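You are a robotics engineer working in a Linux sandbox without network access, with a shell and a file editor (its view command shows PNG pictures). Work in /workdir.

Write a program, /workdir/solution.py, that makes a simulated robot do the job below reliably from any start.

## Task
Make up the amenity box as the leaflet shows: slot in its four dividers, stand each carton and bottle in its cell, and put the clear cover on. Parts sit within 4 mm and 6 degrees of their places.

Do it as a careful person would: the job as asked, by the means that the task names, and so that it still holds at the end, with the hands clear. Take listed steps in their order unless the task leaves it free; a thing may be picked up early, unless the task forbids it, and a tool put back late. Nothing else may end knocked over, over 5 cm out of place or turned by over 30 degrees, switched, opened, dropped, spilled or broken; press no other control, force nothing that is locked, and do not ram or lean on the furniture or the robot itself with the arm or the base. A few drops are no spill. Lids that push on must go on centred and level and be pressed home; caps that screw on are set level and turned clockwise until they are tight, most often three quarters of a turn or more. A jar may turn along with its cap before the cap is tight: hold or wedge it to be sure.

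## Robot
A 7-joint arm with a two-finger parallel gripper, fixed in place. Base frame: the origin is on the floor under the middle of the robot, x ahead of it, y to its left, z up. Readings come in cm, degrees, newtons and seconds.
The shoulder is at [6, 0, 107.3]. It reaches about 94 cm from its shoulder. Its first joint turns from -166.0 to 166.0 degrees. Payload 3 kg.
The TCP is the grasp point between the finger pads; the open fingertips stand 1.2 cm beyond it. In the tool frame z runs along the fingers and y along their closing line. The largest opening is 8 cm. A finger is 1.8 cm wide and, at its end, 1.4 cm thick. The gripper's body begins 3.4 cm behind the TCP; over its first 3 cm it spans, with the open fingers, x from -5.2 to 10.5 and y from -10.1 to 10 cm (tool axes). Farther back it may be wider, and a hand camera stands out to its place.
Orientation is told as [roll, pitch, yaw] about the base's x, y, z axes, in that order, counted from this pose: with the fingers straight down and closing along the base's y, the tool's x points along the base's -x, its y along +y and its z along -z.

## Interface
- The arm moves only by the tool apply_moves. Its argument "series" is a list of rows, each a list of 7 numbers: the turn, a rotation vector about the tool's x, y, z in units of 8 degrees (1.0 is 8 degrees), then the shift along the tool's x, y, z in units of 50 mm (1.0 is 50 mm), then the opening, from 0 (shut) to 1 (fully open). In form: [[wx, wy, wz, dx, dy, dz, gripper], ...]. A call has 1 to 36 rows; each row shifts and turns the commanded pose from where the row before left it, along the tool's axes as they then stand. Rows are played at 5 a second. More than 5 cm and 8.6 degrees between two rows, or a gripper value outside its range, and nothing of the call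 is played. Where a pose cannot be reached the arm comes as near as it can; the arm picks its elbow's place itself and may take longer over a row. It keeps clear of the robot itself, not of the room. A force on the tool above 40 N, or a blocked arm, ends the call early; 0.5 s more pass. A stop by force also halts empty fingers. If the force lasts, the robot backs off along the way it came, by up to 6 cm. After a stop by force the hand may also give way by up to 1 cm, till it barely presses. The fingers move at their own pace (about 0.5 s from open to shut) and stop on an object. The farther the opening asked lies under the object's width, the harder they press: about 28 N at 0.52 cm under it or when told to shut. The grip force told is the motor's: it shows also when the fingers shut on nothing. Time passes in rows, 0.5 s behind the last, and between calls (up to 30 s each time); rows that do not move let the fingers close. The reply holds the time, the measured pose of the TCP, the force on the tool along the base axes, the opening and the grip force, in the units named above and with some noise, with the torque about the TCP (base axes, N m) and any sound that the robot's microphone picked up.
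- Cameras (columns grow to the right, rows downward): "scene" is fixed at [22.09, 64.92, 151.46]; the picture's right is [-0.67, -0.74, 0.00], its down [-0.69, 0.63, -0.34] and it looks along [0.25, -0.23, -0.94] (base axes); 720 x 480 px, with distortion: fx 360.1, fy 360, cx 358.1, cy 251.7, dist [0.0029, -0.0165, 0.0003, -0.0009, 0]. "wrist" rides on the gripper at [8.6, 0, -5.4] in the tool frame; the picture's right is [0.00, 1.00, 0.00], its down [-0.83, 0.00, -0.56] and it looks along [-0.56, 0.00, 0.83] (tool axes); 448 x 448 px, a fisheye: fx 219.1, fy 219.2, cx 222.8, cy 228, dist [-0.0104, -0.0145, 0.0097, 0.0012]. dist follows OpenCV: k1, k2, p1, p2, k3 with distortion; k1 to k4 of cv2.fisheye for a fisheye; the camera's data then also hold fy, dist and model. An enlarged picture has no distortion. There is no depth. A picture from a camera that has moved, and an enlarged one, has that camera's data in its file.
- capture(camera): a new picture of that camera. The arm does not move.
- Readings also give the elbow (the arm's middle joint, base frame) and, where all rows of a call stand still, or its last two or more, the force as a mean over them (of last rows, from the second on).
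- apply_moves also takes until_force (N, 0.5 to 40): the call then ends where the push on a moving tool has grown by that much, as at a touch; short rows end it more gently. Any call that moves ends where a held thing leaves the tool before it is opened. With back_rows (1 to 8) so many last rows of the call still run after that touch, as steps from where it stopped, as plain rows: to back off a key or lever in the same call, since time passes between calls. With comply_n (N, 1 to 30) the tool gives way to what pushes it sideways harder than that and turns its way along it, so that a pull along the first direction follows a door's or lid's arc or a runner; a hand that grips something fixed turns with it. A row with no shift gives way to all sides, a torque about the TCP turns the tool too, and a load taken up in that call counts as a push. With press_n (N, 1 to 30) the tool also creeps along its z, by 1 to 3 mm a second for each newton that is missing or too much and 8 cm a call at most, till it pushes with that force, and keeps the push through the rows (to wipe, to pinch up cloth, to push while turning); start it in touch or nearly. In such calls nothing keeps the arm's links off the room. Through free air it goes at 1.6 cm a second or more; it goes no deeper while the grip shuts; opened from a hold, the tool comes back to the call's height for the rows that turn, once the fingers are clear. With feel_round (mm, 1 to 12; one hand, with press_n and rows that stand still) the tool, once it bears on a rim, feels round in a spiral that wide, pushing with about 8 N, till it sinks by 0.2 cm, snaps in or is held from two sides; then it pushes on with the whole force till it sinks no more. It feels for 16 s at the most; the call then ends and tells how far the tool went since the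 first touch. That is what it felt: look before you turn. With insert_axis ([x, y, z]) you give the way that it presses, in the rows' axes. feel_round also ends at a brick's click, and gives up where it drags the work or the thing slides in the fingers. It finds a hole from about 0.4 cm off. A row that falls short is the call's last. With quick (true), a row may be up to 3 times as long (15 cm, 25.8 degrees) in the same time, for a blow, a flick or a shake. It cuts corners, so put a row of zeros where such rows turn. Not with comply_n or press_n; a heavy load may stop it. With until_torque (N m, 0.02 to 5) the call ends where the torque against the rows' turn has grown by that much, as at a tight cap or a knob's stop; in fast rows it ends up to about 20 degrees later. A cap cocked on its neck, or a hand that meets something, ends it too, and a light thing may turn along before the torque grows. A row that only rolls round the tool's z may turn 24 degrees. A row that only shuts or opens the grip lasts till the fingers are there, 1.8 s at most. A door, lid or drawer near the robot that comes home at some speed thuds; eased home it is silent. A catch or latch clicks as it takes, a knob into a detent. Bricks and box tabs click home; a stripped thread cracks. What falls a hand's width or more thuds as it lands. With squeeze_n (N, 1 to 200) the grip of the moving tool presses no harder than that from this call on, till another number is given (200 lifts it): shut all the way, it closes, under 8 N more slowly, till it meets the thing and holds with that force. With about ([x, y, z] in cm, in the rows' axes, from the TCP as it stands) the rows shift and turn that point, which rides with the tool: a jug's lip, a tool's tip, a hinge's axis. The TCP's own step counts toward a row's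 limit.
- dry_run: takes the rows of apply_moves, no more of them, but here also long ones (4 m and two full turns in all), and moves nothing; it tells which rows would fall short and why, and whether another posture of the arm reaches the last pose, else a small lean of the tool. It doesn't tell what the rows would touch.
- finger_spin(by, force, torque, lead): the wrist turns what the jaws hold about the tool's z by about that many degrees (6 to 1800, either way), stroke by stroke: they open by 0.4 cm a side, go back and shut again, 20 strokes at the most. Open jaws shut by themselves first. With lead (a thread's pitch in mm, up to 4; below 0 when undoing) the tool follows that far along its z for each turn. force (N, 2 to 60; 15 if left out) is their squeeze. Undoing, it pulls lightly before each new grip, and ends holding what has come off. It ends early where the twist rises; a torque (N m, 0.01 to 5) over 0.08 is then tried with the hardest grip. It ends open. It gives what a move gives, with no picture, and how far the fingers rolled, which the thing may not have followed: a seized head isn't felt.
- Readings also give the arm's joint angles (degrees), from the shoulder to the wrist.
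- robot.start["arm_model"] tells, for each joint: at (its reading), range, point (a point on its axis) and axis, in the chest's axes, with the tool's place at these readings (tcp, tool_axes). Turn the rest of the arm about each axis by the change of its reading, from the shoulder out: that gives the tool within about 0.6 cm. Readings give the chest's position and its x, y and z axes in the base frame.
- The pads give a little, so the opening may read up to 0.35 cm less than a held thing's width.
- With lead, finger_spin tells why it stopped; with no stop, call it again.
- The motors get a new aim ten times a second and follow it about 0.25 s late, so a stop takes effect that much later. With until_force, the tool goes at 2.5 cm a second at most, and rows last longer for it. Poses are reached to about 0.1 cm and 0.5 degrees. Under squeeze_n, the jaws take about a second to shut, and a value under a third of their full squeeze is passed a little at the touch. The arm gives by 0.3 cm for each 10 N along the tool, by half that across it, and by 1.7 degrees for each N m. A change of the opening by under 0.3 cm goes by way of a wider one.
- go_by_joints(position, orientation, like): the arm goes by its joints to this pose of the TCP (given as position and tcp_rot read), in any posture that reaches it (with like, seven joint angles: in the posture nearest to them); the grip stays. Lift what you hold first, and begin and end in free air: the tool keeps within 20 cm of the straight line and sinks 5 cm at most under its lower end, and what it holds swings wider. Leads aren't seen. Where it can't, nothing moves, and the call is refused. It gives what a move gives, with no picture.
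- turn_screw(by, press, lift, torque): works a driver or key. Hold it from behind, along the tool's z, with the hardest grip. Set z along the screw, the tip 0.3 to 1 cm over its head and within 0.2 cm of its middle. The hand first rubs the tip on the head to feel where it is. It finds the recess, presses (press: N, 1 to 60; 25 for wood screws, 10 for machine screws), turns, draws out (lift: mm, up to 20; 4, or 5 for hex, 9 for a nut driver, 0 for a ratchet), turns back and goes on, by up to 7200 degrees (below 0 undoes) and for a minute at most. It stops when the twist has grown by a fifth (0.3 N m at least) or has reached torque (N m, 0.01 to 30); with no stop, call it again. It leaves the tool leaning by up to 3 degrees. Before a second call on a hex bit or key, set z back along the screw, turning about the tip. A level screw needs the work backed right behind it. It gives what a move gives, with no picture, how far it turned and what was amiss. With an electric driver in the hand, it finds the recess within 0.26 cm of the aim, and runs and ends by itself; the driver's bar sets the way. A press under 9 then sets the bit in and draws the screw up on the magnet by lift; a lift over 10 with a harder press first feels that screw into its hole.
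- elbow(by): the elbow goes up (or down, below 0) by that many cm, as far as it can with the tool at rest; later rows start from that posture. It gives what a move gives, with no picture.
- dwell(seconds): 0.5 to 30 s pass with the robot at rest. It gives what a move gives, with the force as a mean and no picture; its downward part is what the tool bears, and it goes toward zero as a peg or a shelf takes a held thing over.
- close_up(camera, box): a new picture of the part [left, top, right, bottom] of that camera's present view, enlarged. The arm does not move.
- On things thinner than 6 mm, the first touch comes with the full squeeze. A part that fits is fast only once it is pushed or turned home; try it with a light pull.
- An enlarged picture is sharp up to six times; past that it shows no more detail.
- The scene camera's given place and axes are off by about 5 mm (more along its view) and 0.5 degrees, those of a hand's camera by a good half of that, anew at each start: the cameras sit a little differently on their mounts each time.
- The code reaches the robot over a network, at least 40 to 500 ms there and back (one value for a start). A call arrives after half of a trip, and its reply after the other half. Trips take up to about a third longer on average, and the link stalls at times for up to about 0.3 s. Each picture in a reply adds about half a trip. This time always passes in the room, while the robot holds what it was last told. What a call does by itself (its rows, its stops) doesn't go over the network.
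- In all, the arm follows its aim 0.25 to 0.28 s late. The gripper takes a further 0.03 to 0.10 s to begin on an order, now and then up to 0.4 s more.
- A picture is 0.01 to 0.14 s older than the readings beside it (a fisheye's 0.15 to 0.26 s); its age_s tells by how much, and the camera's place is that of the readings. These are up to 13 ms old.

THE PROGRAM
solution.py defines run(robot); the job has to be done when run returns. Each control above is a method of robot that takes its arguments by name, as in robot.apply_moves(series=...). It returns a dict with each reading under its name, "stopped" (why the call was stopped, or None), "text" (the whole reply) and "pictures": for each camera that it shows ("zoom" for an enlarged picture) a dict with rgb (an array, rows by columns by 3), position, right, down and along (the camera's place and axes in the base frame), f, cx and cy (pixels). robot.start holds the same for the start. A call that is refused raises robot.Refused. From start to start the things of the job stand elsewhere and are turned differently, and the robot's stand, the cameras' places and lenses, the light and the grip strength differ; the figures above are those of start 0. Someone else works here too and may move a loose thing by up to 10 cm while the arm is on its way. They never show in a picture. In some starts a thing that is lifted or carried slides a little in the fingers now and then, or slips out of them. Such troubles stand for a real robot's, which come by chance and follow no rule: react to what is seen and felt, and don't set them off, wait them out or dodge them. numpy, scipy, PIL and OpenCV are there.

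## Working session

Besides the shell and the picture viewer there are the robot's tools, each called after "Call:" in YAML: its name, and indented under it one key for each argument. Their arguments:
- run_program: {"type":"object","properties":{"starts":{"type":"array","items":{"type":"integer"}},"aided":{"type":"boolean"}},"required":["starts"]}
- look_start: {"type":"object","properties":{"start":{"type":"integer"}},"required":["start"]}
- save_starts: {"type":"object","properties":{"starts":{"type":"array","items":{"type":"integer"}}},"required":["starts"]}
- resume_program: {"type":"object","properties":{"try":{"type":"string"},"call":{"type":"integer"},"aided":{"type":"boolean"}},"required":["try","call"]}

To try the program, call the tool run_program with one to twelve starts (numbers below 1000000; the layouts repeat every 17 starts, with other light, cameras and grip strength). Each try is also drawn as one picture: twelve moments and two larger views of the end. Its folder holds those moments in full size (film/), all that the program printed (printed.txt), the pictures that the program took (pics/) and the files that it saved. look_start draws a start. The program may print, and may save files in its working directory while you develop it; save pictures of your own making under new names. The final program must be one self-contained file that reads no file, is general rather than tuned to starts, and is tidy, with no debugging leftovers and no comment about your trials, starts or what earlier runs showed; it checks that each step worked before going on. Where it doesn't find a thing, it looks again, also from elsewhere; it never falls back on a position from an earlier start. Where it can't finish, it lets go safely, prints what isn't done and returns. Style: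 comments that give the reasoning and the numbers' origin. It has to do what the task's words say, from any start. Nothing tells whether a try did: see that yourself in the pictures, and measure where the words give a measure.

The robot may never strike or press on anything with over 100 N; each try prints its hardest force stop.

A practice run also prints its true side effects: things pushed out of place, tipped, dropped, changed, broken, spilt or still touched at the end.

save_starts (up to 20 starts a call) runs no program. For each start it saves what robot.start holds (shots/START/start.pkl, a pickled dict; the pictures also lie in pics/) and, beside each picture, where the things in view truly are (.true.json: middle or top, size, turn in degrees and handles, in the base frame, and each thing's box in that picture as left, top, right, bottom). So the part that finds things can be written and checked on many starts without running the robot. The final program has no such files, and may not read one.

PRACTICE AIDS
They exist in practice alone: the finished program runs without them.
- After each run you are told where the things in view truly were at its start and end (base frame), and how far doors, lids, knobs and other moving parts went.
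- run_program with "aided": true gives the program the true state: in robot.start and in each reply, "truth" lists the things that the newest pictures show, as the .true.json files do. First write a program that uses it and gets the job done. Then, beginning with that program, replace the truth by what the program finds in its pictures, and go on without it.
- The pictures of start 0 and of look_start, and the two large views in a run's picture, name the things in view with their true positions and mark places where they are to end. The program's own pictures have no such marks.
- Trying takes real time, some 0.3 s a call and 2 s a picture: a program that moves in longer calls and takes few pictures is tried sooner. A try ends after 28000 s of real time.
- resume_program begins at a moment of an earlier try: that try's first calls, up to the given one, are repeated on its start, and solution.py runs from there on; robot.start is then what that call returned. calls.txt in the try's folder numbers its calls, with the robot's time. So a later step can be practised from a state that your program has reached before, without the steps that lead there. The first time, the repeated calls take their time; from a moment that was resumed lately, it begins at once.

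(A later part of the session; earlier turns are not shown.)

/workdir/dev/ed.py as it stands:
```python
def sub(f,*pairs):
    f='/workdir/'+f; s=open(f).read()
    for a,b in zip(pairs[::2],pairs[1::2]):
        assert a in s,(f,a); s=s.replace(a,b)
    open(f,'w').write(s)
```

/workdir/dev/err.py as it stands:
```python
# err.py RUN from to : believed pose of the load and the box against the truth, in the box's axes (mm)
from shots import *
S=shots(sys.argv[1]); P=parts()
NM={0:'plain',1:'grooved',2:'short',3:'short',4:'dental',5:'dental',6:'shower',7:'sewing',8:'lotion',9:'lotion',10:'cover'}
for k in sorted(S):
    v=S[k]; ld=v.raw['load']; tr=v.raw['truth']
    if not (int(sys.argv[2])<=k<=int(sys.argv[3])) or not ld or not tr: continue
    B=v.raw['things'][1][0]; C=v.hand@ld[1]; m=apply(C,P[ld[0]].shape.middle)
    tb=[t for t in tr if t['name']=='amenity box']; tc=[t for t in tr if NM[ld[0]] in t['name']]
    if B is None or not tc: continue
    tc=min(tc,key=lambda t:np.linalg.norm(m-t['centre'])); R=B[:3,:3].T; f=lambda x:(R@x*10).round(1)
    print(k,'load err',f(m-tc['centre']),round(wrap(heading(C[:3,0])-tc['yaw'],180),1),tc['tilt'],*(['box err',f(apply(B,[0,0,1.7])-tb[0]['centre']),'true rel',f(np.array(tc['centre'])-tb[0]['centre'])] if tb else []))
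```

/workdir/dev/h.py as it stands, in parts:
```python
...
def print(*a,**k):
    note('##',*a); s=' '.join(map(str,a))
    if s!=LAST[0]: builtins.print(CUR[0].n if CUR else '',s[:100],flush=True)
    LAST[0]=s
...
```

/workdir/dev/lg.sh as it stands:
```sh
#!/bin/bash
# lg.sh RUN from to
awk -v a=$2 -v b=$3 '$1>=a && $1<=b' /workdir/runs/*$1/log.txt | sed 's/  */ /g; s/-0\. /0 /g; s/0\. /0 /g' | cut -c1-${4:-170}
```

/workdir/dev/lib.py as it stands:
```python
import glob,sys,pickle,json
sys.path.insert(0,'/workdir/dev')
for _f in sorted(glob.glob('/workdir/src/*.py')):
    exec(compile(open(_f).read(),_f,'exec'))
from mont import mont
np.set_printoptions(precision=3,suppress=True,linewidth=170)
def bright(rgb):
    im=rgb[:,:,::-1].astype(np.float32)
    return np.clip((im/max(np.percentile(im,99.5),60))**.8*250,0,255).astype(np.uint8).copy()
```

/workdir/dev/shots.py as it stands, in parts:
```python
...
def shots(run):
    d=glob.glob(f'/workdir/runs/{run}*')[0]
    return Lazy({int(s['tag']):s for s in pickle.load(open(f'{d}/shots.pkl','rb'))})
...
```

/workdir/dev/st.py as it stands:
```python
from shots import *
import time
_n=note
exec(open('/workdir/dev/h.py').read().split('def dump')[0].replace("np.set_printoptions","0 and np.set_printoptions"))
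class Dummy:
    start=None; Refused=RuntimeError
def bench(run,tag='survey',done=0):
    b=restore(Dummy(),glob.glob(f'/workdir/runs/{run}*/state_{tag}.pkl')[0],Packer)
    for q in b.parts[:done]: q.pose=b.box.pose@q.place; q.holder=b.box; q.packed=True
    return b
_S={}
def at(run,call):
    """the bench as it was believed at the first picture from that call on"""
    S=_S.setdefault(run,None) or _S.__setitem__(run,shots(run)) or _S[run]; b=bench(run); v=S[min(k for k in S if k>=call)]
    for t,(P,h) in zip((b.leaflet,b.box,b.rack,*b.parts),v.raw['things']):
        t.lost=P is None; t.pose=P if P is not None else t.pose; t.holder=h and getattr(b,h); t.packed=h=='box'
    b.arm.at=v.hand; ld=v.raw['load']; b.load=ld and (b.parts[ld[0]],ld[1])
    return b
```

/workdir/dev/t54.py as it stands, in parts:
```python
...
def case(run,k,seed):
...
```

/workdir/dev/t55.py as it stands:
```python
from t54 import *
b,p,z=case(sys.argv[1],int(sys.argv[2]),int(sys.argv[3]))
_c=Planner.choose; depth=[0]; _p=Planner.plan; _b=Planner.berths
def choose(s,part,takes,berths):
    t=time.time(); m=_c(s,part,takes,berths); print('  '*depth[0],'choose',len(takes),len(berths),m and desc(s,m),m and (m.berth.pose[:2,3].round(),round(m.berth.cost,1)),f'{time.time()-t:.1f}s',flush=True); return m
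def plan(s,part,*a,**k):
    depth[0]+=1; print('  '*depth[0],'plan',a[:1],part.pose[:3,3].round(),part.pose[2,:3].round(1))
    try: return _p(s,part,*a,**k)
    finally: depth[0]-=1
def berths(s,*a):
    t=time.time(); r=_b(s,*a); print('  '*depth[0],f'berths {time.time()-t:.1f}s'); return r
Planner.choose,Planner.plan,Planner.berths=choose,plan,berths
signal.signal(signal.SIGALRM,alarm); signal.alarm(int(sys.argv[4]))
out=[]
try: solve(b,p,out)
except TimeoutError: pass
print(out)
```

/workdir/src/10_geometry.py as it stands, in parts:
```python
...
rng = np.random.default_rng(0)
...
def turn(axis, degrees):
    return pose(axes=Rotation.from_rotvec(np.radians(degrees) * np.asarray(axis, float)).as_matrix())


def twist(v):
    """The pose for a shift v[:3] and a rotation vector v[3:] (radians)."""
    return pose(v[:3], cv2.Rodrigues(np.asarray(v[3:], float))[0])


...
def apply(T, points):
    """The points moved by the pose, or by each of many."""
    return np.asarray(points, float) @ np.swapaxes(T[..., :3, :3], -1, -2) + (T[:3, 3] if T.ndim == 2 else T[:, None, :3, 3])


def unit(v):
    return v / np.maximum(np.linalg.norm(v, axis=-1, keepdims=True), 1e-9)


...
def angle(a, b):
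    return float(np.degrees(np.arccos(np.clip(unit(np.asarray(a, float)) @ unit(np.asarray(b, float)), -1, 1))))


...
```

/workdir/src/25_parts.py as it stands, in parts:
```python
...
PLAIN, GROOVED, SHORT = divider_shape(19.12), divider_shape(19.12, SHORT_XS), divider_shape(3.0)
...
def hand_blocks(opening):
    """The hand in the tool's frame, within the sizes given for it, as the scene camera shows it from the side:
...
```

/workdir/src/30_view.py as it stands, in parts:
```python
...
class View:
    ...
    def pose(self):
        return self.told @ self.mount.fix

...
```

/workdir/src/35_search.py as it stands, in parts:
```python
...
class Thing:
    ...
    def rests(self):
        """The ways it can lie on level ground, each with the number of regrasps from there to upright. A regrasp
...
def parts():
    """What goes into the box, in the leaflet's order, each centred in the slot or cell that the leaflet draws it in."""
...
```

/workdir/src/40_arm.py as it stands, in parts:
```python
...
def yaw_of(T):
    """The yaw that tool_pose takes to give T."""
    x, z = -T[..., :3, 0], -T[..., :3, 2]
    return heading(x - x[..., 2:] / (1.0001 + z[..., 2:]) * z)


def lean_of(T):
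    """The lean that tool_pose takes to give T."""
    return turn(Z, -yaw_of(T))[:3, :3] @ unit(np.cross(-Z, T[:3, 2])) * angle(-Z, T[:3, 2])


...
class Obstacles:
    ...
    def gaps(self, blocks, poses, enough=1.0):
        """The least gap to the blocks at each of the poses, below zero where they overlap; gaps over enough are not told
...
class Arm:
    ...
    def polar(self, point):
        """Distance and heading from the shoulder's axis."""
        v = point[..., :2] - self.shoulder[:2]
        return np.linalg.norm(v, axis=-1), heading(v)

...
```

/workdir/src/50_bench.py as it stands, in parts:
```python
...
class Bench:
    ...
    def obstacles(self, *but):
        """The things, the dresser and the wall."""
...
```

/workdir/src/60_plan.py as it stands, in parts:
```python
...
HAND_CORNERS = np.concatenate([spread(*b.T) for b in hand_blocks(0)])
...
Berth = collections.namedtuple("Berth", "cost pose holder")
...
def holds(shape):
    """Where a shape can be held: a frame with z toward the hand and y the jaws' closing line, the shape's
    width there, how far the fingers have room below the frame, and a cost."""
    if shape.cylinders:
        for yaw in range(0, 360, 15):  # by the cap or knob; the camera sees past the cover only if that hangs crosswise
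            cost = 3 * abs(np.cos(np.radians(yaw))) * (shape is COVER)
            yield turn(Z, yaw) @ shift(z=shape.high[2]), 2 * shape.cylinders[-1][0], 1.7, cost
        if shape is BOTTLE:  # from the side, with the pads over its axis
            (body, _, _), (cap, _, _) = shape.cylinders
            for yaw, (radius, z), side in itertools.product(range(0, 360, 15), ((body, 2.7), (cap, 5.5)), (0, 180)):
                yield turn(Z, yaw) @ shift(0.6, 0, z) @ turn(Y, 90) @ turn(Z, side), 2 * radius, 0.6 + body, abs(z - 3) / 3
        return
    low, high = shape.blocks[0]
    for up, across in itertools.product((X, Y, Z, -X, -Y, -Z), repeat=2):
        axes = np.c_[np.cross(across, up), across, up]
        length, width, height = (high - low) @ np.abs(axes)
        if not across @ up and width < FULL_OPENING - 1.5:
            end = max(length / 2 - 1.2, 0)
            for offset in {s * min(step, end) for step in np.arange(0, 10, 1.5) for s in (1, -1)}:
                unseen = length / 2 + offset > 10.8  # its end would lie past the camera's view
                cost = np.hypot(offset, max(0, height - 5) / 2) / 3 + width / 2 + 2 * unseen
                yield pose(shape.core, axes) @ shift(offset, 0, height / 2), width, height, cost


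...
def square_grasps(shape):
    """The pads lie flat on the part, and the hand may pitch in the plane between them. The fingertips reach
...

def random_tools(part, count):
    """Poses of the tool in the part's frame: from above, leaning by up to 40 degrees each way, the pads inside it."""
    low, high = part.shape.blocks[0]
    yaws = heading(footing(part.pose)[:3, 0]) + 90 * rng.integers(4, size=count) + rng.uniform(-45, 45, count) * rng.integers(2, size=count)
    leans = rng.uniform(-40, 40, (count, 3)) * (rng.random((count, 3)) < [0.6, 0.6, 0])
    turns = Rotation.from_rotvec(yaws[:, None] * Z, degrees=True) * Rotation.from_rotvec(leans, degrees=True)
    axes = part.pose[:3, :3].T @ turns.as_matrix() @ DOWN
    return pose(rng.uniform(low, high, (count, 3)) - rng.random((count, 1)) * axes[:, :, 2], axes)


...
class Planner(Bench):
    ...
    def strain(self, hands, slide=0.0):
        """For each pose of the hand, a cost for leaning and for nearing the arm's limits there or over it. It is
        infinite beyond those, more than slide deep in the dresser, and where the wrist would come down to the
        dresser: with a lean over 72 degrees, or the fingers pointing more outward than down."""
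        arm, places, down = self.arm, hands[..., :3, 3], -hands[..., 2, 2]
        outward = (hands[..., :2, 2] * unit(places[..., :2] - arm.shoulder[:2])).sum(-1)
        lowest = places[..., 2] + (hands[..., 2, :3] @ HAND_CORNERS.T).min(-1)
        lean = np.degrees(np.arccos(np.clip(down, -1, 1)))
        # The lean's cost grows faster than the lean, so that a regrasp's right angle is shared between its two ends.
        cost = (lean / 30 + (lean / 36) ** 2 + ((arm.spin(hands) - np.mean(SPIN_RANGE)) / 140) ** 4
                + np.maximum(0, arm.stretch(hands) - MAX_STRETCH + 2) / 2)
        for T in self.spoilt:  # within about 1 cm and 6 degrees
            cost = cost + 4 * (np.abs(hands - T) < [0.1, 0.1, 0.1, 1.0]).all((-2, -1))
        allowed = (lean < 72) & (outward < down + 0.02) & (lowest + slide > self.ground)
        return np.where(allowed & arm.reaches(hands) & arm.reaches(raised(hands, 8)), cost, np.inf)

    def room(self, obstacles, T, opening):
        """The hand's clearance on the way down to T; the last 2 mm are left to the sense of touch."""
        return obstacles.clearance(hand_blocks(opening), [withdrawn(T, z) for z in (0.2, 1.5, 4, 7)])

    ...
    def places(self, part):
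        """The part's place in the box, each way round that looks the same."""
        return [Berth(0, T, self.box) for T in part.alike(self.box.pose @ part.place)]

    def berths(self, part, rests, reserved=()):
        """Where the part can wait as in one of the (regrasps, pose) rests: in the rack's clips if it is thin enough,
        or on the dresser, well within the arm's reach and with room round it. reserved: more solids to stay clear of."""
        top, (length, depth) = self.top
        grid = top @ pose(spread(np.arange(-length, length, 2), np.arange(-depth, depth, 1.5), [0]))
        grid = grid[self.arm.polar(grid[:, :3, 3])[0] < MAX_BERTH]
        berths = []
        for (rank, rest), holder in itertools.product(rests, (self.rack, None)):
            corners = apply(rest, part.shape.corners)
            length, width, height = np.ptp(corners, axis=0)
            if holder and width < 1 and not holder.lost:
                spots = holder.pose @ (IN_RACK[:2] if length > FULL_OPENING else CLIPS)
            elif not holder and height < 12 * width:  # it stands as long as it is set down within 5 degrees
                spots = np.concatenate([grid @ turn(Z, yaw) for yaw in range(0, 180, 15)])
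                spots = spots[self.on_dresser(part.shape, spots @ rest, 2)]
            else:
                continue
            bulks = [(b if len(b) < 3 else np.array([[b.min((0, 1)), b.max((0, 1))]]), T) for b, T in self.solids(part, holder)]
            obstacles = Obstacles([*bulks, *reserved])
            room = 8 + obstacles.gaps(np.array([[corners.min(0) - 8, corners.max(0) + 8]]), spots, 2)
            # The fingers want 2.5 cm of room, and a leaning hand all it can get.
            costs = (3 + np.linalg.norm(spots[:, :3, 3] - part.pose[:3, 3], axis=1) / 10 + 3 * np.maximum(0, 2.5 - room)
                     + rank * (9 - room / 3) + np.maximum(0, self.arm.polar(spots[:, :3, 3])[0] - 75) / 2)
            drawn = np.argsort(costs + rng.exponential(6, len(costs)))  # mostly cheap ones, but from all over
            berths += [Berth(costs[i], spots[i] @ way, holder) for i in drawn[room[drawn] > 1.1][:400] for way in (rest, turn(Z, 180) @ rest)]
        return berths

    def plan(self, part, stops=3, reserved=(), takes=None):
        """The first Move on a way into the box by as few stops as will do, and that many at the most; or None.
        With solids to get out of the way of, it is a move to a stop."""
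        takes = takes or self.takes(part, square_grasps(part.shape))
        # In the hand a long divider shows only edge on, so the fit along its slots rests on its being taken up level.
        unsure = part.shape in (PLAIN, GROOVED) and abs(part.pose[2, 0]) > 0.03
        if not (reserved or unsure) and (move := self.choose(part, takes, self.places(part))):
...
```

```bash
cd /workdir; python3 - <<'P'
import sys; sys.path.insert(0,'dev')
from ed import sub
sub('src/60_plan.py','''def random_tools(part, count):''','''def uprightness(hands):
    """For each pose of the hand, the cosine of its lean, and the height of its lowest corner."""
    return -hands[..., 2, 2], hands[..., 2, 3] + (hands[..., 2, :3] @ HAND_CORNERS.T).min(-1)


def turning_tools(part, rank, rest):
    """The tool's best few poses for taking the part from a rest of that rank, so as to set it down in a better one."""
    grasps = square_grasps(part.shape)
    tools = np.array([grasp.tool for grasp in grasps])
    down, lowest = uprightness(np.array([rest, *[T for other, T in part.rests() if other < rank]])[:, None] @ tools)
    ease = down * (lowest > -0.1)
    return tools[np.argsort([grasp.cost / 30 for grasp in grasps] - np.minimum(ease[0], ease[1:].max(0)))[:6]]


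def random_tools(part, count):''',
'''        arm, places, down = self.arm, hands[..., :3, 3], -hands[..., 2, 2]
        outward = (hands[..., :2, 2] * unit(places[..., :2] - arm.shoulder[:2])).sum(-1)
        lowest = places[..., 2] + (hands[..., 2, :3] @ HAND_CORNERS.T).min(-1)
''','''        arm, (down, lowest) = self.arm, uprightness(hands)
        outward = (hands[..., :2, 2] * unit(hands[..., :2, 3] - arm.shoulder[:2])).sum(-1)
''',
'''            # The fingers want 2.5 cm of room, and a leaning hand all it can get.
            costs = (3 + np.linalg.norm(spots[:, :3, 3] - part.pose[:3, 3], axis=1) / 10 + 3 * np.maximum(0, 2.5 - room)
                     + rank * (9 - room / 3) + np.maximum(0, self.arm.polar(spots[:, :3, 3])[0] - 75) / 2)
            drawn = np.argsort(costs + rng.exponential(6, len(costs)))  # mostly cheap ones, but from all over
            berths += [Berth(costs[i], spots[i] @ way, holder) for i in drawn[room[drawn] > 1.1][:400] for way in (rest, turn(Z, 180) @ rest)]
        return berths
''','''            # The fingers want 2.5 cm of room, and a leaning hand all it can get.
            costs = (3 + np.linalg.norm(spots[:, :3, 3] - part.pose[:3, 3], axis=1) / 10 + 3 * np.maximum(0, 2.5 - room)
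                     + rank * (7 - room / 3) + np.maximum(0, self.arm.polar(spots[:, :3, 3])[0] - 75) / 2)
            drawn = np.argsort(costs + rng.exponential(6, len(costs)))  # mostly cheap ones, but from all over
            drawn = drawn[room[drawn] > 1.1][:600]
            poses, costs = np.concatenate([spots[drawn] @ turn(Z, yaw) @ rest for yaw in (0, 180)]), np.tile(costs[drawn], 2)
            if rank and len(poses):  # it will have to be turned from there
                hands = (poses[:, None] @ turning_tools(part, rank, rest)).reshape(-1, 4, 4)
                strain = np.where(obstacles.gaps(hand_blocks(0)[:-4], hands) > 0.8, self.strain(hands, 0.3), np.inf)
                costs += np.minimum(strain.reshape(len(poses), -1).min(1) / 2, 12)
            berths += [Berth(cost, T, holder) for cost, T in zip(costs, poses)]
        return berths
''')
P
cd dev; (OMP_NUM_THREADS=1 timeout 560 python3 t54.py "range(2)" "(2,)" 032_start106 032_start109 032_start113 032_start117 032_start116 > /tmp/a.txt 2>&1 &) ; OMP_NUM_THREADS=1 timeout 560 python3 t54.py "range(2)" "(3,)" 032_start106 032_start109 032_start113 032_start117 032_start116 > /tmp/b.txt 2>&1; while pgrep -f t54.py >/dev/null; do sleep 2; done; cat /tmp/a.txt /tmp/b.txt
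```

```text
06 2 0 z0 [ -9. -12.] 2s le 53>-37 rack ; le
06 2 1 z0.6 [-18.  -4.] 6s le W -10>-10 13y; le 53>-37 d0.3 rack ; le
09 2 0 z0.6 [-17.   1.] 6s le W 13y; le -30>60 2 ; le
09 2 1 z0.6 [-15.  -1.] 14s le ROUGH d0.1 11y; le -30>60 2 ; le
13 2 0 z0 [ 5. -8.] 60s le ROUGH x-1 -1>-1 19y; NONE SLOW next_move>plan>plan>berths>gaps>alarm
13 2 1 z0 [ -0. -10.] 60s NONE SLOW next_move>plan>alarm
17 2 0 z0.6 [-15.   4.] 60s NONE SLOW next_move>plan>plan>plan>choose>strain
17 2 1 z0.6 [-14.  -7.] 1s le -30>60 6 ; le
16 2 0 z0 [-5.  8.] 60s le ROUGH 2>2 28y; NONE SLOW next_move>plan>plan>berths>gaps>unit
16 2 1 z0 [-1.  8.] 60s le ROUGH -2>-2 30y; NONE SLOW next_move>plan>plan>plan>berths>gaps
[((2, False), 5), ((2, True), 5)]
06 3 0 z0.6 [-21.   8.] 26s co 45>45 85 ; ri ROUGH x-1 -25/3>-25/3 d0.4 27y; ri -30>60 3 ; ri
06 3 1 z0 [ 2. -7.] 60s NONE SLOW next_move>plan>plan>plan>takes>clearance
09 3 0 z0.6 [-17.  -1.] 7s ri W 11y; ri -30>60 2 ; ri
09 3 1 z1.0 [-11.   6.] 13s ri ROUGH x1 -8/-2>-8/-2 d0.1 18y; ri -30>60 2 ; ri
13 3 0 z0.6 [  2. -18.] 60s NONE SLOW next_move>plan>plan>plan>choose>strain
13 3 1 z0.6 [ -0. -13.] 60s NONE SLOW next_move>plan>plan>gap>untwist>scipy.spatial.transform._rotation.Rotation.from_matrix
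17 3 0 z0.6 [-20.   8.] 44s co 61 ; ri ROUGH x-1 18y; ri -30>60 4 ; ri
17 3 1 z0 [-4.  8.] 60s ri ROUGH -4>-4 d0.1 4y; NONE SLOW next_move>plan>plan>gap>untwist>scipy.spatial.transform._rotation.Rotation.from_matrix
16 3 0 z0 [ 1. 10.] 5s ri W 7y; ri -30>60 o1.2 18 ; ri
16 3 1 z0 [-2.  8.] 1s ri -30>60 9 ; ri
[((3, False), 4), ((3, True), 6)]
```

```bash
cd /workdir/dev; OMP_NUM_THREADS=1 python3 t55.py 032_start113 2 1 8 | head -24; cat > /tmp/q.py <<'P'
import sys; sys.path.insert(0,'/workdir/dev')
from t54 import *
b,p,z=case('032_start113',2,1)
for rank,rest in p.rests()[1:2]:
    for t in turning_tools(p,rank,rest): H=rest@t; print(rank,H[:3,3].round(2),lean_of(H).round(),yaw_of(H).round(),uprightness(H))
from collections import Counter
g=square_grasps(p.shape); rest=p.rests()[1][1]
for x in g:
    H=rest@x.tool; d,l=uprightness(H); d0,l0=uprightness(x.tool)
    if d>0.3 and d0>0.3 and x.width>1: print(x.width,round(x.cost,1),H[:3,3].round(2),lean_of(H).round(),round(l,2),'|',lean_of(x.tool).round(),x.tool[:3,3].round(2),round(l0,2))
P
python3 /tmp/q.py
```

```text
   plan () [45. 60. 80.] [0. 1. 0.]
   choose 14 4 None None 0.0s
   berths 0.4s
   choose 14 2420 None None 0.1s
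   berths 2.0s
   choose 14 7240 le W PARK 27y (array([51., 34.]), np.float64(23.1)) 0.2s
     plan (1,) [51. 34. 80.] [0. 1. 0.]
     choose 28 4 None None 0.0s
     berths 0.3s
     choose 28 2420 None None 0.2s
   choose 14 7193 le W PARK 25y (array([66., 46.]), np.float64(23.4)) 0.2s
     plan (1,) [66. 46. 80.] [0. 1. 0.]
     choose 7 4 None None 0.0s
     berths 0.3s
     choose 7 2420 None None 0.0s
   choose 14 7178 le W PARK 26y (array([52., 35.]), np.float64(23.5)) 0.3s
     plan (1,) [52. 35. 80.] [0. 1. 0.]
     choose 44 4 None None 0.0s
     berths 0.4s
[]
1 [1.2 0.  0.2] [-90.  -0.   0.] -90.0 (np.float64(-0.0), np.float64(-9.899999999999999))
1 [1.17 0.   0.2 ] [-90.  -0.   0.] -100.0 (np.float64(3.855764100600519e-17), np.float64(-9.899999999999999))
1 [1.17 0.   0.2 ] [-90.  -0.   0.] -80.0 (np.float64(-3.855764100600519e-17), np.float64(-9.899999999999999))
1 [1.13 0.   0.2 ] [-90.  -0.   0.] -110.0 (np.float64(7.594372760115068e-17), np.float64(-9.899999999999997))
1 [1.13 0.   0.2 ] [-90.  -0.   0.] -70.0 (np.float64(-7.594372760115068e-17), np.float64(-9.899999999999997))
1 [1.1 0.  0.2] [-90.  -0.   0.] -120.0 (np.float64(1.1102230246251564e-16), np.float64(-9.899999999999999))
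3.0 1.5 [0.   0.   1.56] [ 0. 20.  0.] 0.12 | [ -0. -70.   0.] [0.   1.36 1.6 ] -6.92
3.0 1.5 [0.   0.   1.61] [ 0. 30.  0.] 0.12 | [ -0. -60.   0.] [0.   1.41 1.6 ] -5.07
3.0 1.5 [0.   0.   1.62] [ 0. 37.  0.] 0.12 | [ -0. -53.   0.] [0.   1.42 1.6 ] -3.78
3.0 1.5 [0.  0.  1.6] [ 0. 45.  0.] 0.12 | [ -0. -45.   0.] [0.  1.4 1.6] -2.29
3.0 1.5 [0.   0.   1.56] [ 0. 53.  0.] 0.12 | [ -0. -37.   0.] [0.   1.36 1.6 ] -0.73
3.0 1.5 [0.  0.  1.5] [ 0. 60.  0.] -0.74 | [ -0. -30.   0.] [0.  1.3 1.6] 0.11
3.0 1.6 [ 0.   -0.4   1.56] [ 0. 20.  0.] 0.12 | [ -0. -70.   0.] [0.   1.36 2.  ] -6.52
3.0 1.6 [ 0.   -0.4   1.61] [ 0. 30.  0.] 0.12 | [ -0. -60.   0.] [0.   1.41 2.  ] -4.67
3.0 1.6 [ 0.   -0.4   1.62] [ 0. 37.  0.] 0.12 | [ -0. -53.   0.] [0.   1.42 2.  ] -3.38
3.0 1.6 [ 0.  -0.4  1.6] [ 0. 45.  0.] 0.12 | [ -0. -45.   0.] [0.  1.4 2. ] -1.89
3.0 1.6 [ 0.   -0.4   1.56] [ 0. 53.  0.] 0.12 | [ -0. -37.   0.] [0.   1.36 2.  ] -0.33
3.0 1.6 [ 0.  -0.4  1.5] [ 0. 60.  0.] -0.74 | [ -0. -30.   0.] [0.  1.3 2. ] 0.51
3.0 1.6 [0.   0.4  1.56] [ 0. 20.  0.] 0.12 | [ -0. -70.   0.] [0.   1.36 1.2 ] -7.32
3.0 1.6 [0.   0.4  1.61] [ 0. 30.  0.] 0.12 | [ -0. -60.   0.] [0.   1.41 1.2 ] -5.47
3.0 1.6 [0.   0.4  1.62] [ 0. 37.  0.] 0.12 | [ -0. -53.   0.] [0.   1.42 1.2 ] -4.18
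3.0 1.6 [0.  0.4 1.6] [ 0. 45.  0.] 0.12 | [ -0. -45.   0.] [0.  1.4 1.2] -2.69
3.0 1.6 [0.   0.4  1.56] [ 0. 53.  0.] 0.12 | [ -0. -37.   0.] [0.   1.36 1.2 ] -1.13
3.0 1.6 [0.  0.4 1.5] [ 0. 60.  0.] -0.74 | [ -0. -30.   0.] [0.  1.3 1.2] -0.29
3.0 1.5 [0.   0.   1.56] [  0. -20.   0.] 0.12 | [-0. 70.  0.] [0.   1.36 1.6 ] -1.77
3.0 1.5 [0.   0.   1.61] [  0. -30.   0.] 0.12 | [-0. 60.  0.] [0.   1.41 1.6 ] -0.64
3.0 1.5 [0.   0.   1.62] [  0. -37.   0.] -0.71 | [-0. 53.  0.] [0.   1.42 1.6 ] 0.16
3.0 1.5 [0.  0.  1.6] [  0. -45.   0.] -2.28 | [-0. 45.  0.] [0.  1.4 1.6] 0.12
3.0 1.5 [0.   0.   1.56] [  0. -53.   0.] -3.82 | [-0. 37.  0.] [0.   1.36 1.6 ] 0.1
3.0 1.5 [0.  0.  1.5] [  0. -60.   0.] -5.17 | [-0. 30.  0.] [0.  1.3 1.6] 0.11
3.0 1.6 [0.   0.4  1.56] [  0. -20.   0.] 0.12 | [-0. 70.  0.] [0.   1.36 1.2 ] -2.17
3.0 1.6 [0.   0.4  1.61] [  0. -30.   0.] 0.12 | [-0. 60.  0.] [0.   1.41 1.2 ] -1.04
3.0 1.6 [0.   0.4  1.62] [  0. -37.   0.] -0.71 | [-0. 53.  0.] [0.   1.42 1.2 ] -0.24
3.0 1.6 [0.  0.4 1.6] [  0. -45.   0.] -2.28 | [-0. 45.  0.] [0.  1.4 1.2] -0.28
3.0 1.6 [0.   0.4  1.56] [  0. -53.   0.] -3.82 | [-0. 37.  0.] [0.   1.36 1.2 ] -0.3
3.0 1.6 [0.  0.4 1.5] [  0. -60.   0.] -5.17 | [-0. 30.  0.] [0.  1.3 1.2] -0.29
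3.0 1.6 [ 0.   -0.4   1.56] [  0. -20.   0.] 0.12 | [-0. 70.  0.] [0.   1.36 2.  ] -1.37
3.0 1.6 [ 0.   -0.4   1.61] [  0. -30.   0.] 0.12 | [-0. 60.  0.] [0.   1.41 2.  ] -0.24
3.0 1.6 [ 0.   -0.4   1.62] [  0. -37.   0.] -0.71 | [-0. 53.  0.] [0.   1.42 2.  ] 0.56
3.0 1.6 [ 0.  -0.4  1.6] [  0. -45.   0.] -2.28 | [-0. 45.  0.] [0.  1.4 2. ] 0.52
3.0 1.6 [ 0.   -0.4   1.56] [  0. -53.   0.] -3.82 | [-0. 37.  0.] [0.   1.36 2.  ] 0.5
3.0 1.6 [ 0.  -0.4  1.5] [  0. -60.   0.] -5.17 | [-0. 30.  0.] [0.  1.3 2. ] 0.51
3.0 1.5 [ 0.   -1.23  0.2 ] [ 0. 70.  0.] -3.17 | [ -0. -20.   0.] [0.   0.   2.83] 1.4
3.0 1.5 [ 0.  -1.2  0.2] [ 0. 60.  0.] -2.04 | [ -0. -30.   0.] [0.  0.  2.8] 1.31
3.0 1.5 [ 0.   -1.18  0.2 ] [ 0. 53.  0.] -1.24 | [ -0. -37.   0.] [0.   0.   2.78] 0.45
3.0 1.5 [ 0.   -1.15  0.2 ] [ 0. 45.  0.] -1.28 | [ -0. -45.   0.] [0.   0.   2.75] -1.14
3.0 1.5 [ 0.   -1.12  0.2 ] [ 0. 37.  0.] -1.3 | [ -0. -53.   0.] [0.   0.   2.72] -2.65
3.0 1.5 [ 0.  -1.1  0.2] [ 0. 30.  0.] -1.29 | [ -0. -60.   0.] [0.  0.  2.7] -3.97
3.0 1.5 [ 0.   -1.23  0.2 ] [  0. -70.   0.] -8.32 | [-0. 20.  0.] [0.   0.   2.83] 1.4
3.0 1.5 [ 0.  -1.2  0.2] [  0. -60.   0.] -6.47 | [-0. 30.  0.] [0.  0.  2.8] 1.31
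3.0 1.5 [ 0.   -1.18  0.2 ] [  0. -53.   0.] -5.18 | [-0. 37.  0.] [0.   0.   2.78] 1.28
3.0 1.5 [ 0.   -1.15  0.2 ] [  0. -45.   0.] -3.69 | [-0. 45.  0.] [0.   0.   2.75] 1.27
3.0 1.5 [ 0.   -1.12  0.2 ] [  0. -37.   0.] -2.13 | [-0. 53.  0.] [0.   0.   2.72] 1.28
3.0 1.5 [ 0.  -1.1  0.2] [  0. -30.   0.] -1.29 | [-0. 60.  0.] [0.  0.  2.7] 0.46
```

```bash
cd /workdir; python3 - <<'P'
import sys; sys.path.insert(0,'dev')
from ed import sub
sub('src/60_plan.py','end = max(length / 2 - 1.2, 0)','end = max(length / 2 - (0.6 if shape is SHORT else 1.2), 0)  # a leaning hand needs the small one\'s full height')
P
dev/lg.sh 032_start116 95 200 150
cd dev; (OMP_NUM_THREADS=1 timeout 560 python3 t54.py "range(2)" "(2,)" 032_start106 032_start109 032_start113 032_start117 032_start116 > /tmp/a.txt 2>&1 &) ; OMP_NUM_THREADS=1 timeout 560 python3 t54.py "range(2)" "(3,)" 032_start106 032_start109 032_start113 032_start117 032_start116 > /tmp/b.txt 2>&1; while pgrep -f t54.py >/dev/null; do sleep 2; done; cat /tmp/a.txt /tmp/b.txt
```

```text
 98 closed 0.34 of 0.40
 101 STOP stopped in row 9: the held thing left the tool; the commanded pose is now the measured one
 101 SLIP left short divider [32.3 58.8 8.1] 181.1
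 102 ## Setback: the left short divider slipped out of the fingers
 110 locate left sh 0.51 [31. 57.5 0.2] [0 10 -0.]
 110 sup [51. 59. 51. 59. 36. 42. 37. 42.]
 110 -> [30 58.7 0.2] [ 0 10 -0.]
 110 MOVE left short divider [0 1.1 1.6] w3.0/4.8 [0 0.] [0 -0.] None [0 1. 0.]
 112 sight left sh 0.85 0.74 [ 0.1 0 0.1 0 -0.1 0 ]
 115 reach [0.2 0.2 1.1] [0.1 1.3 1.2]
 117 closed 2.86 of 3.00
 121 load 0.95 0.95 [-0.6 0 0.1 0.2 0.2 -0.1]
 123 set down [ 0.7 -0.5 0.1] [-0.4 -0.7 0.8]
 133 locate left sh 0.43 [26.8 56.3 0.4] [ 0 10 -0.]
 133 sup [26. 40 27. 40 26. 32. 26. 32.]
 133 -> [28.2 57.2 0.2] [ 0 -10 0.]
 133 MOVE left short divider [ 0 -1.4 2. ] w3.0/4.2 [ 0 -30.] [ 0 60.] None [0 0 1.]
 135 sight left sh 0.86 0.71 [-0.9 0 1.2 0 0 0 ]
 138 reach [ 0.8 -0.1 1.1] [-0.7 -0.1 2. ]
 140 closed 2.88 of 3.00
 145 load 0.86 0.94 [-0.4 0 0.1 0.2 0.1 -0.1] [-9.4 0 4.6 0.1 9.4 -0.1]
 147 set down [-0.4 0.8 -4.9] [ 0.2 -0.9 -0.9]
 157 locate left sh 0.43 [18. 68.2 0.2] [ 0 -10 0.]
 157 sup [38. 43. 38. 43. 14. 17. 14. 17.]
 157 -> [16.4 68. 0.2] [ 0 -10 0.]
 157 MOVE cover [0 0 8.7] w2.3/4.1 [ 0 -20.] [ 0 -20.] None [0 0 1.]
 159 sight cover 0.60 0.80 [ 2.5 -2.7 0 0 0 -0.4]
 163 closed 2.31 of 2.34
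 168 load 0.49 0.68 [ 0.7 0.9 1.4 0.1 1.6 -0.1] [ 1.1 -0.6 6.2 0.3 -0.3 -0.4]
 170 set down [-0.4 0 2.9] [ 0.3 -1. -2. ]
 180 locate cover 0.56 [78.2 22.7 -0.2] [0 0 10.]
 180 sup [146. 99.]
 180 -> [78.2 22.8 4.4] [-0.1 0 10 ]
 180 MOVE left short divider [ 0 -1.4 2. ] w3.0/4.8 [ 0 53.] [ 0 -37.] rack [ 0 0 1.]
 183 sight left sh 0.85 0.36 [-1. 0 0.5 0 0.6 0 ]
 186 reach [-1.8 -0.7 0.7] [-0.5 0.1 0.8]
 188 closed 2.86 of 3.00
 192 load 0.96 0.96 [-0.9 0 0.2 0.1 -0.2 -0.1]
 193 rack 0.63 [ 1.2 -1.9 1. ]
 196 load 0.96 0.96 [ 0.1 0 0 0.1 0 -0.1]
 197 rack 0.66 [-0.1 -0.1 0.2]
 199 stop [ 0.5 -0.5 0.8] [-0.01, 0.0, 0.0]
 200 stop [-0.2 -0.4 1.1] [0.05, 0.03, -0.01]
06 2 0 z0 [ -9. -12.] 2s le 53>-37 3 ; le
06 2 1 z0.6 [-18.  -4.] 6s le W x1 11y; le -30>60 2 ; le
09 2 0 z0.6 [-17.   1.] 6s le W x1 13y; le 53>-37 2 ; le
09 2 1 z0.6 [-15.  -1.] 6s le 30>30 o1.2 14y; le -30>60 3 ; le
13 2 0 z0 [ 5. -8.] 52s le ROUGH x-1 -1/1>-1/1 d0.1 22y; le 2y; le 21y; le 53>-37 1 ; le d1.6
13 2 1 z0 [ -0. -10.] 7s le W 53y; le 53>-37 3 ; le
17 2 0 z0.6 [-15.   4.] 28s le W 45y; le W 4y; le -30>60 4 ; le
17 2 1 z0.6 [-14.  -7.] 1s le -30>60 6 ; le
16 2 0 z0 [-5.  8.] 20s le o1.2 3y; le 53>-37 o0.7 3 ; le
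16 2 1 z0 [-1.  8.] 14s le o0.7 61y; le -30>60 d0.1 4 ; le
[((2, True), 10)]
06 3 0 z0.6 [-21.   8.] 25s co 45>45 85 ; ri ROUGH x-1 -25/3>-25/3 d0.4 27y; ri -30>60 3 ; ri
06 3 1 z0 [ 2. -7.] 1s ri -30>60 7 ; ri
09 3 0 z0.6 [-17.  -1.] 6s ri W 11y; ri -30>60 2 ; ri
09 3 1 z1.0 [-11.   6.] 11s ri ROUGH -12/-5>-12/-5 d0.8 17y; ri -30>60 2 ; ri
13 3 0 z0.6 [  2. -18.] 5s ri W o1.2 60y; ri -30>60 3 ; ri
13 3 1 z0.6 [ -0. -13.] 12s ri W 56y; ri 53>-37 1 ; ri
17 3 0 z0.6 [-20.   8.] 11s co 61 ; ri W x-1 10>10 18y; ri 53>-37 3 ; ri
17 3 1 z0 [-4.  8.] 6s ri ROUGH 35y; ri -30>60 4 ; ri
16 3 0 z0 [ 1. 10.] 6s ri W 7y; ri 53>-37 o0.7 3 ; ri
16 3 1 z0 [-2.  8.] 1s ri -30>60 24 ; ri
[((3, True), 10)]
```

```bash
cd /workdir; python3 dev/err.py 032_start116 118 215; dev/lg.sh 032_start116 200 240 150; python3 dev/shots.py 032_start116 4 0.6 135 -145 145 196 2>&1 | tail -3
```

```text
121 load err [0.1 0.2 1. ] -0.2 89 box err [-0.2  0.6  0.3] true rel [-62.5 128.1  11. ]
145 load err [0.3 0.8 0. ] 0.5 0 box err [-0.2  0.6  0.3] true rel [-41.  287.4  24. ]
168 load err [ 0.  -1.2  4.8] 0.1 0 box err [-0.2  0.6  0.3] true rel [ -96.3 -479.5   46. ]
192 load err [-0.2  0.2 -0.2] -0.1 180 box err [-0.2  0.6  0.3] true rel [ -5.1 237.8  64. ]
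193 load err [0.7 0.2 0.3] -0.1 180 box err [-0.2  0.6  0.3] true rel [ -5.6 238.7  64. ]
196 load err [1.  0.2 0.5] -0.0 179 box err [-0.2  0.6  0.3] true rel [ -9.4 235.3  22. ]
197 load err [1.  0.3 0.6] -0.1 179 box err [-0.2  0.6  0.3] true rel [ -9.4 235.3  22. ]
201 load err [0.9 0.2 0.4] 0.4 179 box err [-0.2  0.6  0.3] true rel [-10.2 234.7  15. ]
204 load err [0.6 0.5 0.1] -0.1 179 box err [-0.2  0.6  0.3] true rel [ -7.7 236.3  24. ]
205 load err [0.4 0.3 0.1] -0.1 179 box err [-0.2  0.6  0.3] true rel [ -7.7 236.3  24. ]
 200 stop [-0.2 -0.4 1.1] [0.05, 0.03, -0.01]
 201 load 0.96 0.96 [0 0 0 0.1 0 0 ]
 201 slide 0.00 high 0.70 0.71 [-0.2 -0.4 1.1]
 204 load 0.94 0.95 [ 0.1 0 -0.1 0 0 0 ]
 205 rack 0.65 [-0.3 0 0.1]
 207 STOP stopped in row 12: the held thing left the tool; the commanded pose is now the measured on
 207 SLIP left short divider [21.6 67.2 1.2] 423.6
 208 ## Setback: the left short divider slipped out of the fingers
 216 locate left sh 0.50 [20 69.4 0.7] [0 10 -2.]
 216 sup [49. 7. 49. 8. 26. 19. 27. 20.]
 216 -> [18.4 69.7 0.5] [-0.2 -9.8 1.8]
 216 MOVE left short divider [ 0 -1.4 1.6] w3.0/4.8 [ -1.2 -26.5] [ 0 53.] None [0 0 1.]
 218 sight left sh 0.77 0.84 [-0.7 0.2 1.1 0 -0.1 0 ]
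 221 reach [ 1.1 0 1.6] [0.4 0.5 0.1]
 223 closed 2.86 of 3.00
 227 load 0.69 0.91 [ 0.4 0.4 0.4 0.2 -2.7 -0.1] [ 0.3 0.1 3.1 0.3 -10.3 -0.3]
 229 set down [0.8 0.5 8.1] [0.8 0.8 1. ]
 239 locate left sh 0.47 [15.9 69. 1.6] [10 0 0.]
 239 sup [26. 11. 26. 11. 28. 11. 28. 11.]
 239 -> [16.3 70.5 1.6] [ 0 0.4 -10 ]
 239 MOVE left short divider [0 0 0.3] w0.4/2.2 [2.3 0 ] [0 0.] box [ 0 0 -1.]
```

View /workdir/dev/a.png

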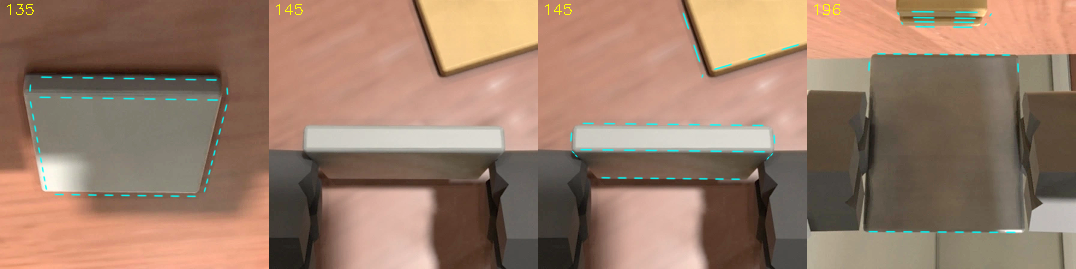

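```bash
cd /workdir; cat > dev/t56.py <<'P'
# the load fits in which the slid one won, with the errors of both against the truth
from shots import *
import re
P=parts(); NM={0:'plain',1:'grooved',2:'short',3:'short',4:'dental',5:'dental',6:'shower',7:'sewing',8:'lotion',9:'lotion',10:'cover'}
for d in sorted(glob.glob('/workdir/runs/*/log.txt')):
    run=d.split('/')[-2]
    if not any(run.startswith(a) for a in sys.argv[1:]): continue
    S=None
    for l in open(d):
        m=re.match(r'\s+(\d+) load ([\d.]+) ([\d.]+) \[(.*?)\] \[(.*?)\]',l)
        if not m or float(m[3])<max(float(m[2])+0.045,0.75): continue
        S=S or shots(run); v=S[int(m[1])]; ld=v.raw['load']; tr=v.raw['truth']; out=[]
        for g in (m[4],m[5]):
            x=np.array(g.split(),float)/U; C=v.hand@twist(x)@ld[1]; c=apply(C,P[ld[0]].shape.middle)
            tc=[t for t in tr or () if NM[ld[0]] in t['name']]
            if tc: t=min(tc,key=lambda t:np.linalg.norm(c-t['centre'])); out+=[round(10*np.linalg.norm(c-t['centre']),1),f"({angle(C[:3,2],Z):.0f}/{t['tilt']})"]
        print(run[1:3],run[9:],m[1],NM[ld[0]],m[2],m[3],*out)
P
cd dev; python3 t56.py 030 031 032
```

```text
30 74 110 short 0.07 0.94 1.0 (0/0) 2.1 (0/0)
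30 74 137 short 0.07 0.94 0.9 (0/0) 1.3 (0/0)
30 80 333 lotion 0.82 0.87 0.5 (1/1) 0.2 (1/1)
31 85 204 plain 0.84 0.94 304.5 (180/90) 301.1 (179/90)
31 87 70 plain 0.70 0.96 14.9 (90/90) 0.7 (90/90)
31 87 165 plain 0.09 0.97 1.3 (0/0) 2.8 (1/0)
31 87 211 grooved 0.80 0.85 1.7 (90/90) 3.9 (90/90)
31 87 254 grooved 0.81 0.89 7.8 (0/1) 2.6 (1/1)
31 87 287 grooved 0.84 0.89 1.1 (91/91) 2.4 (91/91)
31 93 213 plain 0.91 0.96 3.9 (180/180) 1.7 (179/180)
31 93 224 plain 0.89 0.96 3.2 (180/180) 2.6 (180/180)
31 93 263 plain 0.87 0.96 3.5 (179/176) 4.4 (178/176)
31 93 656 short 0.86 0.91 1.2 (0/0) 9.7 (9/0)
32 106 359 cover 0.66 0.75 0.8 (1/0) 8.0 (2/0)
32 106 368 cover 0.64 0.76 2.1 (0/1) 10.1 (3/1)
32 109 322 lotion 0.80 0.87 0.8 (1/1) 1.4 (3/1)
32 113 132 short 0.83 0.95 1.9 (0/1) 0.3 (0/1)
32 115 83 grooved 0.76 0.90 5.9 (0/0) 0.7 (0/0)
32 115 199 dental 0.81 0.95 1.8 (1/0) 0.5 (1/0)
32 116 82 grooved 0.84 0.91 1.7 (0/1) 1.1 (1/1)
32 116 145 short 0.86 0.94 1.0 (0/0) 8.4 (9/0)
32 116 227 short 0.69 0.91 3.4 (3/11) 1.7 (11/11)
32 116 426 lotion 0.76 0.88 1.9 (2/0) 1.2 (1/0)
32 116 518 cover 0.72 0.77 1.9 (1/1) 1.3 (1/1)
```

```bash
cd /workdir; dev/lg.sh 032_start106 345 380; python3 dev/err.py 032_start106 350 375; grep -h "load 0.[0-5]" runs/032*/log.txt | sed 's/  */ /g' | cut -c1-110 | head -20;  python3 dev/shots.py 032_start106 3 0.8 -359 359 363 2>&1 | tail -3
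```

```text
 347 box 0.63 [ 0.1 -0.6 0.2]
 348 look_in 0.81 0.52 [-0.3 -1.1 0.3 -0.1 0.1 0 ] [1. 0.6 0.4]
 348 == right bottle True 571.0
 348 MOVE cover [0 0 8.7] w2.3/4.1 [ 0 45.] [ 0 45.] box [0 0 1.]
 351 sight cover 0.54 0.88 [-0.1 -3.1 0 0 0 -0.6]
 355 closed 2.32 of 2.34
 359 load 0.66 0.75 [0 -1.1 0.6 -0.2 -0.7 -0.2] [-7.3 -0.2 3.8 0.4 1.9 -0.2]
 360 box 0.79 [0 0 0.]
 363 load 0.67 0.73 [-0.4 -0.7 0 -0.3 0 -0.4] [-7.3 0.2 3.3 0.3 2.5 -0.3]
 364 box 0.65 [0 0 0.]
 368 load 0.64 0.76 [-0.6 -0.2 -0.5 0 0.2 0 ] [-7.9 0.4 4.4 -0.2 2.4 -0.2]
 368 slide 0.00 high -1.38 -0.36 [ 0 -1.4 -2.2]
 369 end [-0.3 1. -0.5] [ 0 0.4 -2.1]
 370 pressed [-0.5 1.1 -6.1] [-1.4 1. -0.1]
 374 box 0.80 [0 0 0.]
 377 box 0.80 [0 0 0.]
 378 look_in 0.70 0.82 [-1.6 -0.1 -0.1 0 0 0.1] [1.4 1.3 0.2]
 378 == cover True 629.2
 379 ## The box is made up.
359 load err [ 0.2 -1.4  0.1] -0.7 0 box err [ 0.  -1.1 -0.3] true rel [  0.    1.4 123. ]
360 load err [-0.4 -0.6 -0.3] -0.7 0 box err [ 0.  -1.1 -0.3] true rel [  0.    1.4 123. ]
363 load err [-0.3 -1.  -0.7] -0.7 1 box err [ 0.  -1.1 -0.3] true rel [  0.7  -0.7 106. ]
364 load err [-0.7 -0.9 -1.1] -0.7 1 box err [ 0.  -1.1 -0.3] true rel [  0.7  -0.7 106. ]
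368 load err [-0.8 -0.5 -1.2] -0.7 1 box err [ 0.  -1.1 -0.3] true rel [ 0.7 -0.7 55. ]
 150 load 0.07 0.07 [-0. 0. -0. 0. -0. 0.]
 168 load 0.49 0.68 [ 0.7 0.9 1.4 0.1 1.6 -0.1] [ 1.1 -0.6 6.2 0.3 -0.3 -0.4]
```

View /workdir/dev/a.png

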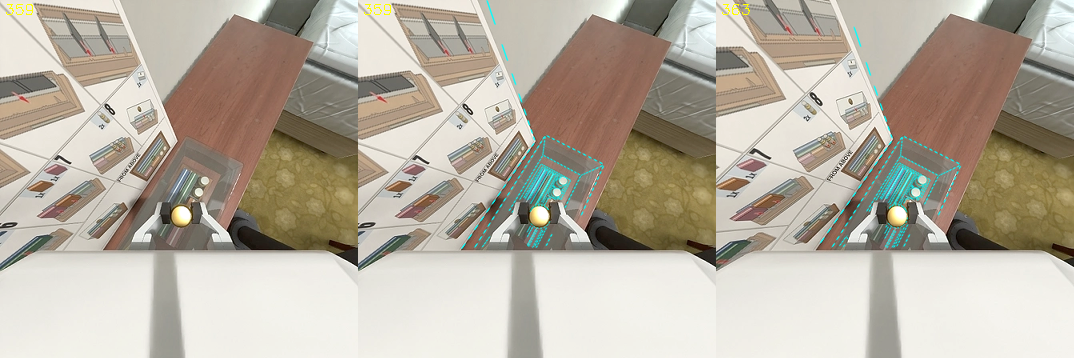

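```bash
cd /workdir; grep -l "150 load 0.07" runs/032*/log.txt; R=$(grep -l "150 load 0.07" runs/032*/log.txt | cut -d/ -f2); dev/lg.sh $R 132 158; python3 dev/shots.py $R 4 0.6 -150 150 -146 146 2>&1 | tail -3; cat dev/t52.py
```

```text
runs/032_start111/log.txt
 133 sight rack 0.70 0.90 [ 0.1 -1. 0 0 0 -0.1]
 134 sight right s 0.88 0.83 [ 0.2 0.1 0 -0.3 0 0 ]
 138 closed 0.34 of 0.40
 142 load 0.91 0.93 [-0.5 0.5 -0.1 0 -0.2 0.2]
 143 box 0.75 [0.3 0.2 0 ]
 146 load 0.93 0.93 [ 0 0 -0.1 -0.1 0 -0.1]
 147 box 0.67 [0 0.1 0 ]
 150 load 0.07 0.07 [0 0 0 0 0 0.]
 150 slide 0.30 high -0.03 -0.03 [1.4 2.6 0.7]
 151 end [-0.4 0.1 2.5] [-0.3 0.4 0.1]
 155 box 0.75 [-0.2 -0.4 -0.2]
 158 box 0.74 [-0.1 -0.1 0 ]
# measure_load against the truth, from perturbed beliefs
from st import *
import st,os
print=builtins.print
G=Handler.measure_load.__globals__; G['note']=lambda *a:0
NM={0:'plain',1:'grooved',2:'short',3:'short',4:'dental',5:'dental',6:'shower',7:'sewing',8:'lotion',9:'lotion',10:'cover'}
def loads(run,kinds):
    calls=[int(l.split()[0]) for l in open(glob.glob(f'/workdir/runs/{run}*/log.txt')[0]) if l.split()[1]=='load']
    for c in calls:
        b=at(run,c); S=st._S[run]
        if not b.load or b.parts.index(b.load[0]) not in kinds: continue
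        V=[S[k] for k in (c-1,c) if k in S and np.allclose(S[k].hand,S[c].hand,atol=.02)]
        m=apply(b.arm.at@b.load[1],b.load[0].shape.middle)
        tr=[t for v in V for t in v.raw['truth'] if NM[b.parts.index(b.load[0])] in t['name'] and np.linalg.norm(m-t['centre'])<1]
        if tr: yield c,b,V,tr[0]
def trial(b,V,tr,perturb):
    p,held=b.load; it=iter(V+V); b.eye.close=lambda pts:next(it)
    b.load=p,perturb@held; b.measure_load(); T=b.arm.at@b.load[1]; b.load=p,held
    e=footing(T)[:3,:3].T@(apply(T,p.shape.middle)-tr['centre'])*10
    return np.r_[e,min(angle(T[:3,2],Z),angle(-T[:3,2],Z))-min(tr['tilt'],180-tr['tilt'])]
if __name__=='__main__':
    kinds=eval(sys.argv[1]); R=np.random.default_rng(1); out={0:[],1:[]}
    for run in sys.argv[3:]:
        for i,(c,b,V,tr) in enumerate(loads(run,kinds)):
            if i%int(sys.argv[2]): continue
            for j,P in enumerate((np.eye(4),shift(R.uniform(-.3,.3),0,R.uniform(-.9,.2))@turn(Y,R.uniform(-7,7)))):
                e=trial(b,V,tr,P); out[j].append(e)
                if np.abs(e[[0,2,3]]).max()>2.2: print(run[-2:],c,j,e.round(1))
    for j in out: print(j,len(out[j]),'rms',np.sqrt((np.array(out[j])**2).mean(0)).round(2),'median',np.median(np.abs(out[j]),0).round(2))
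```

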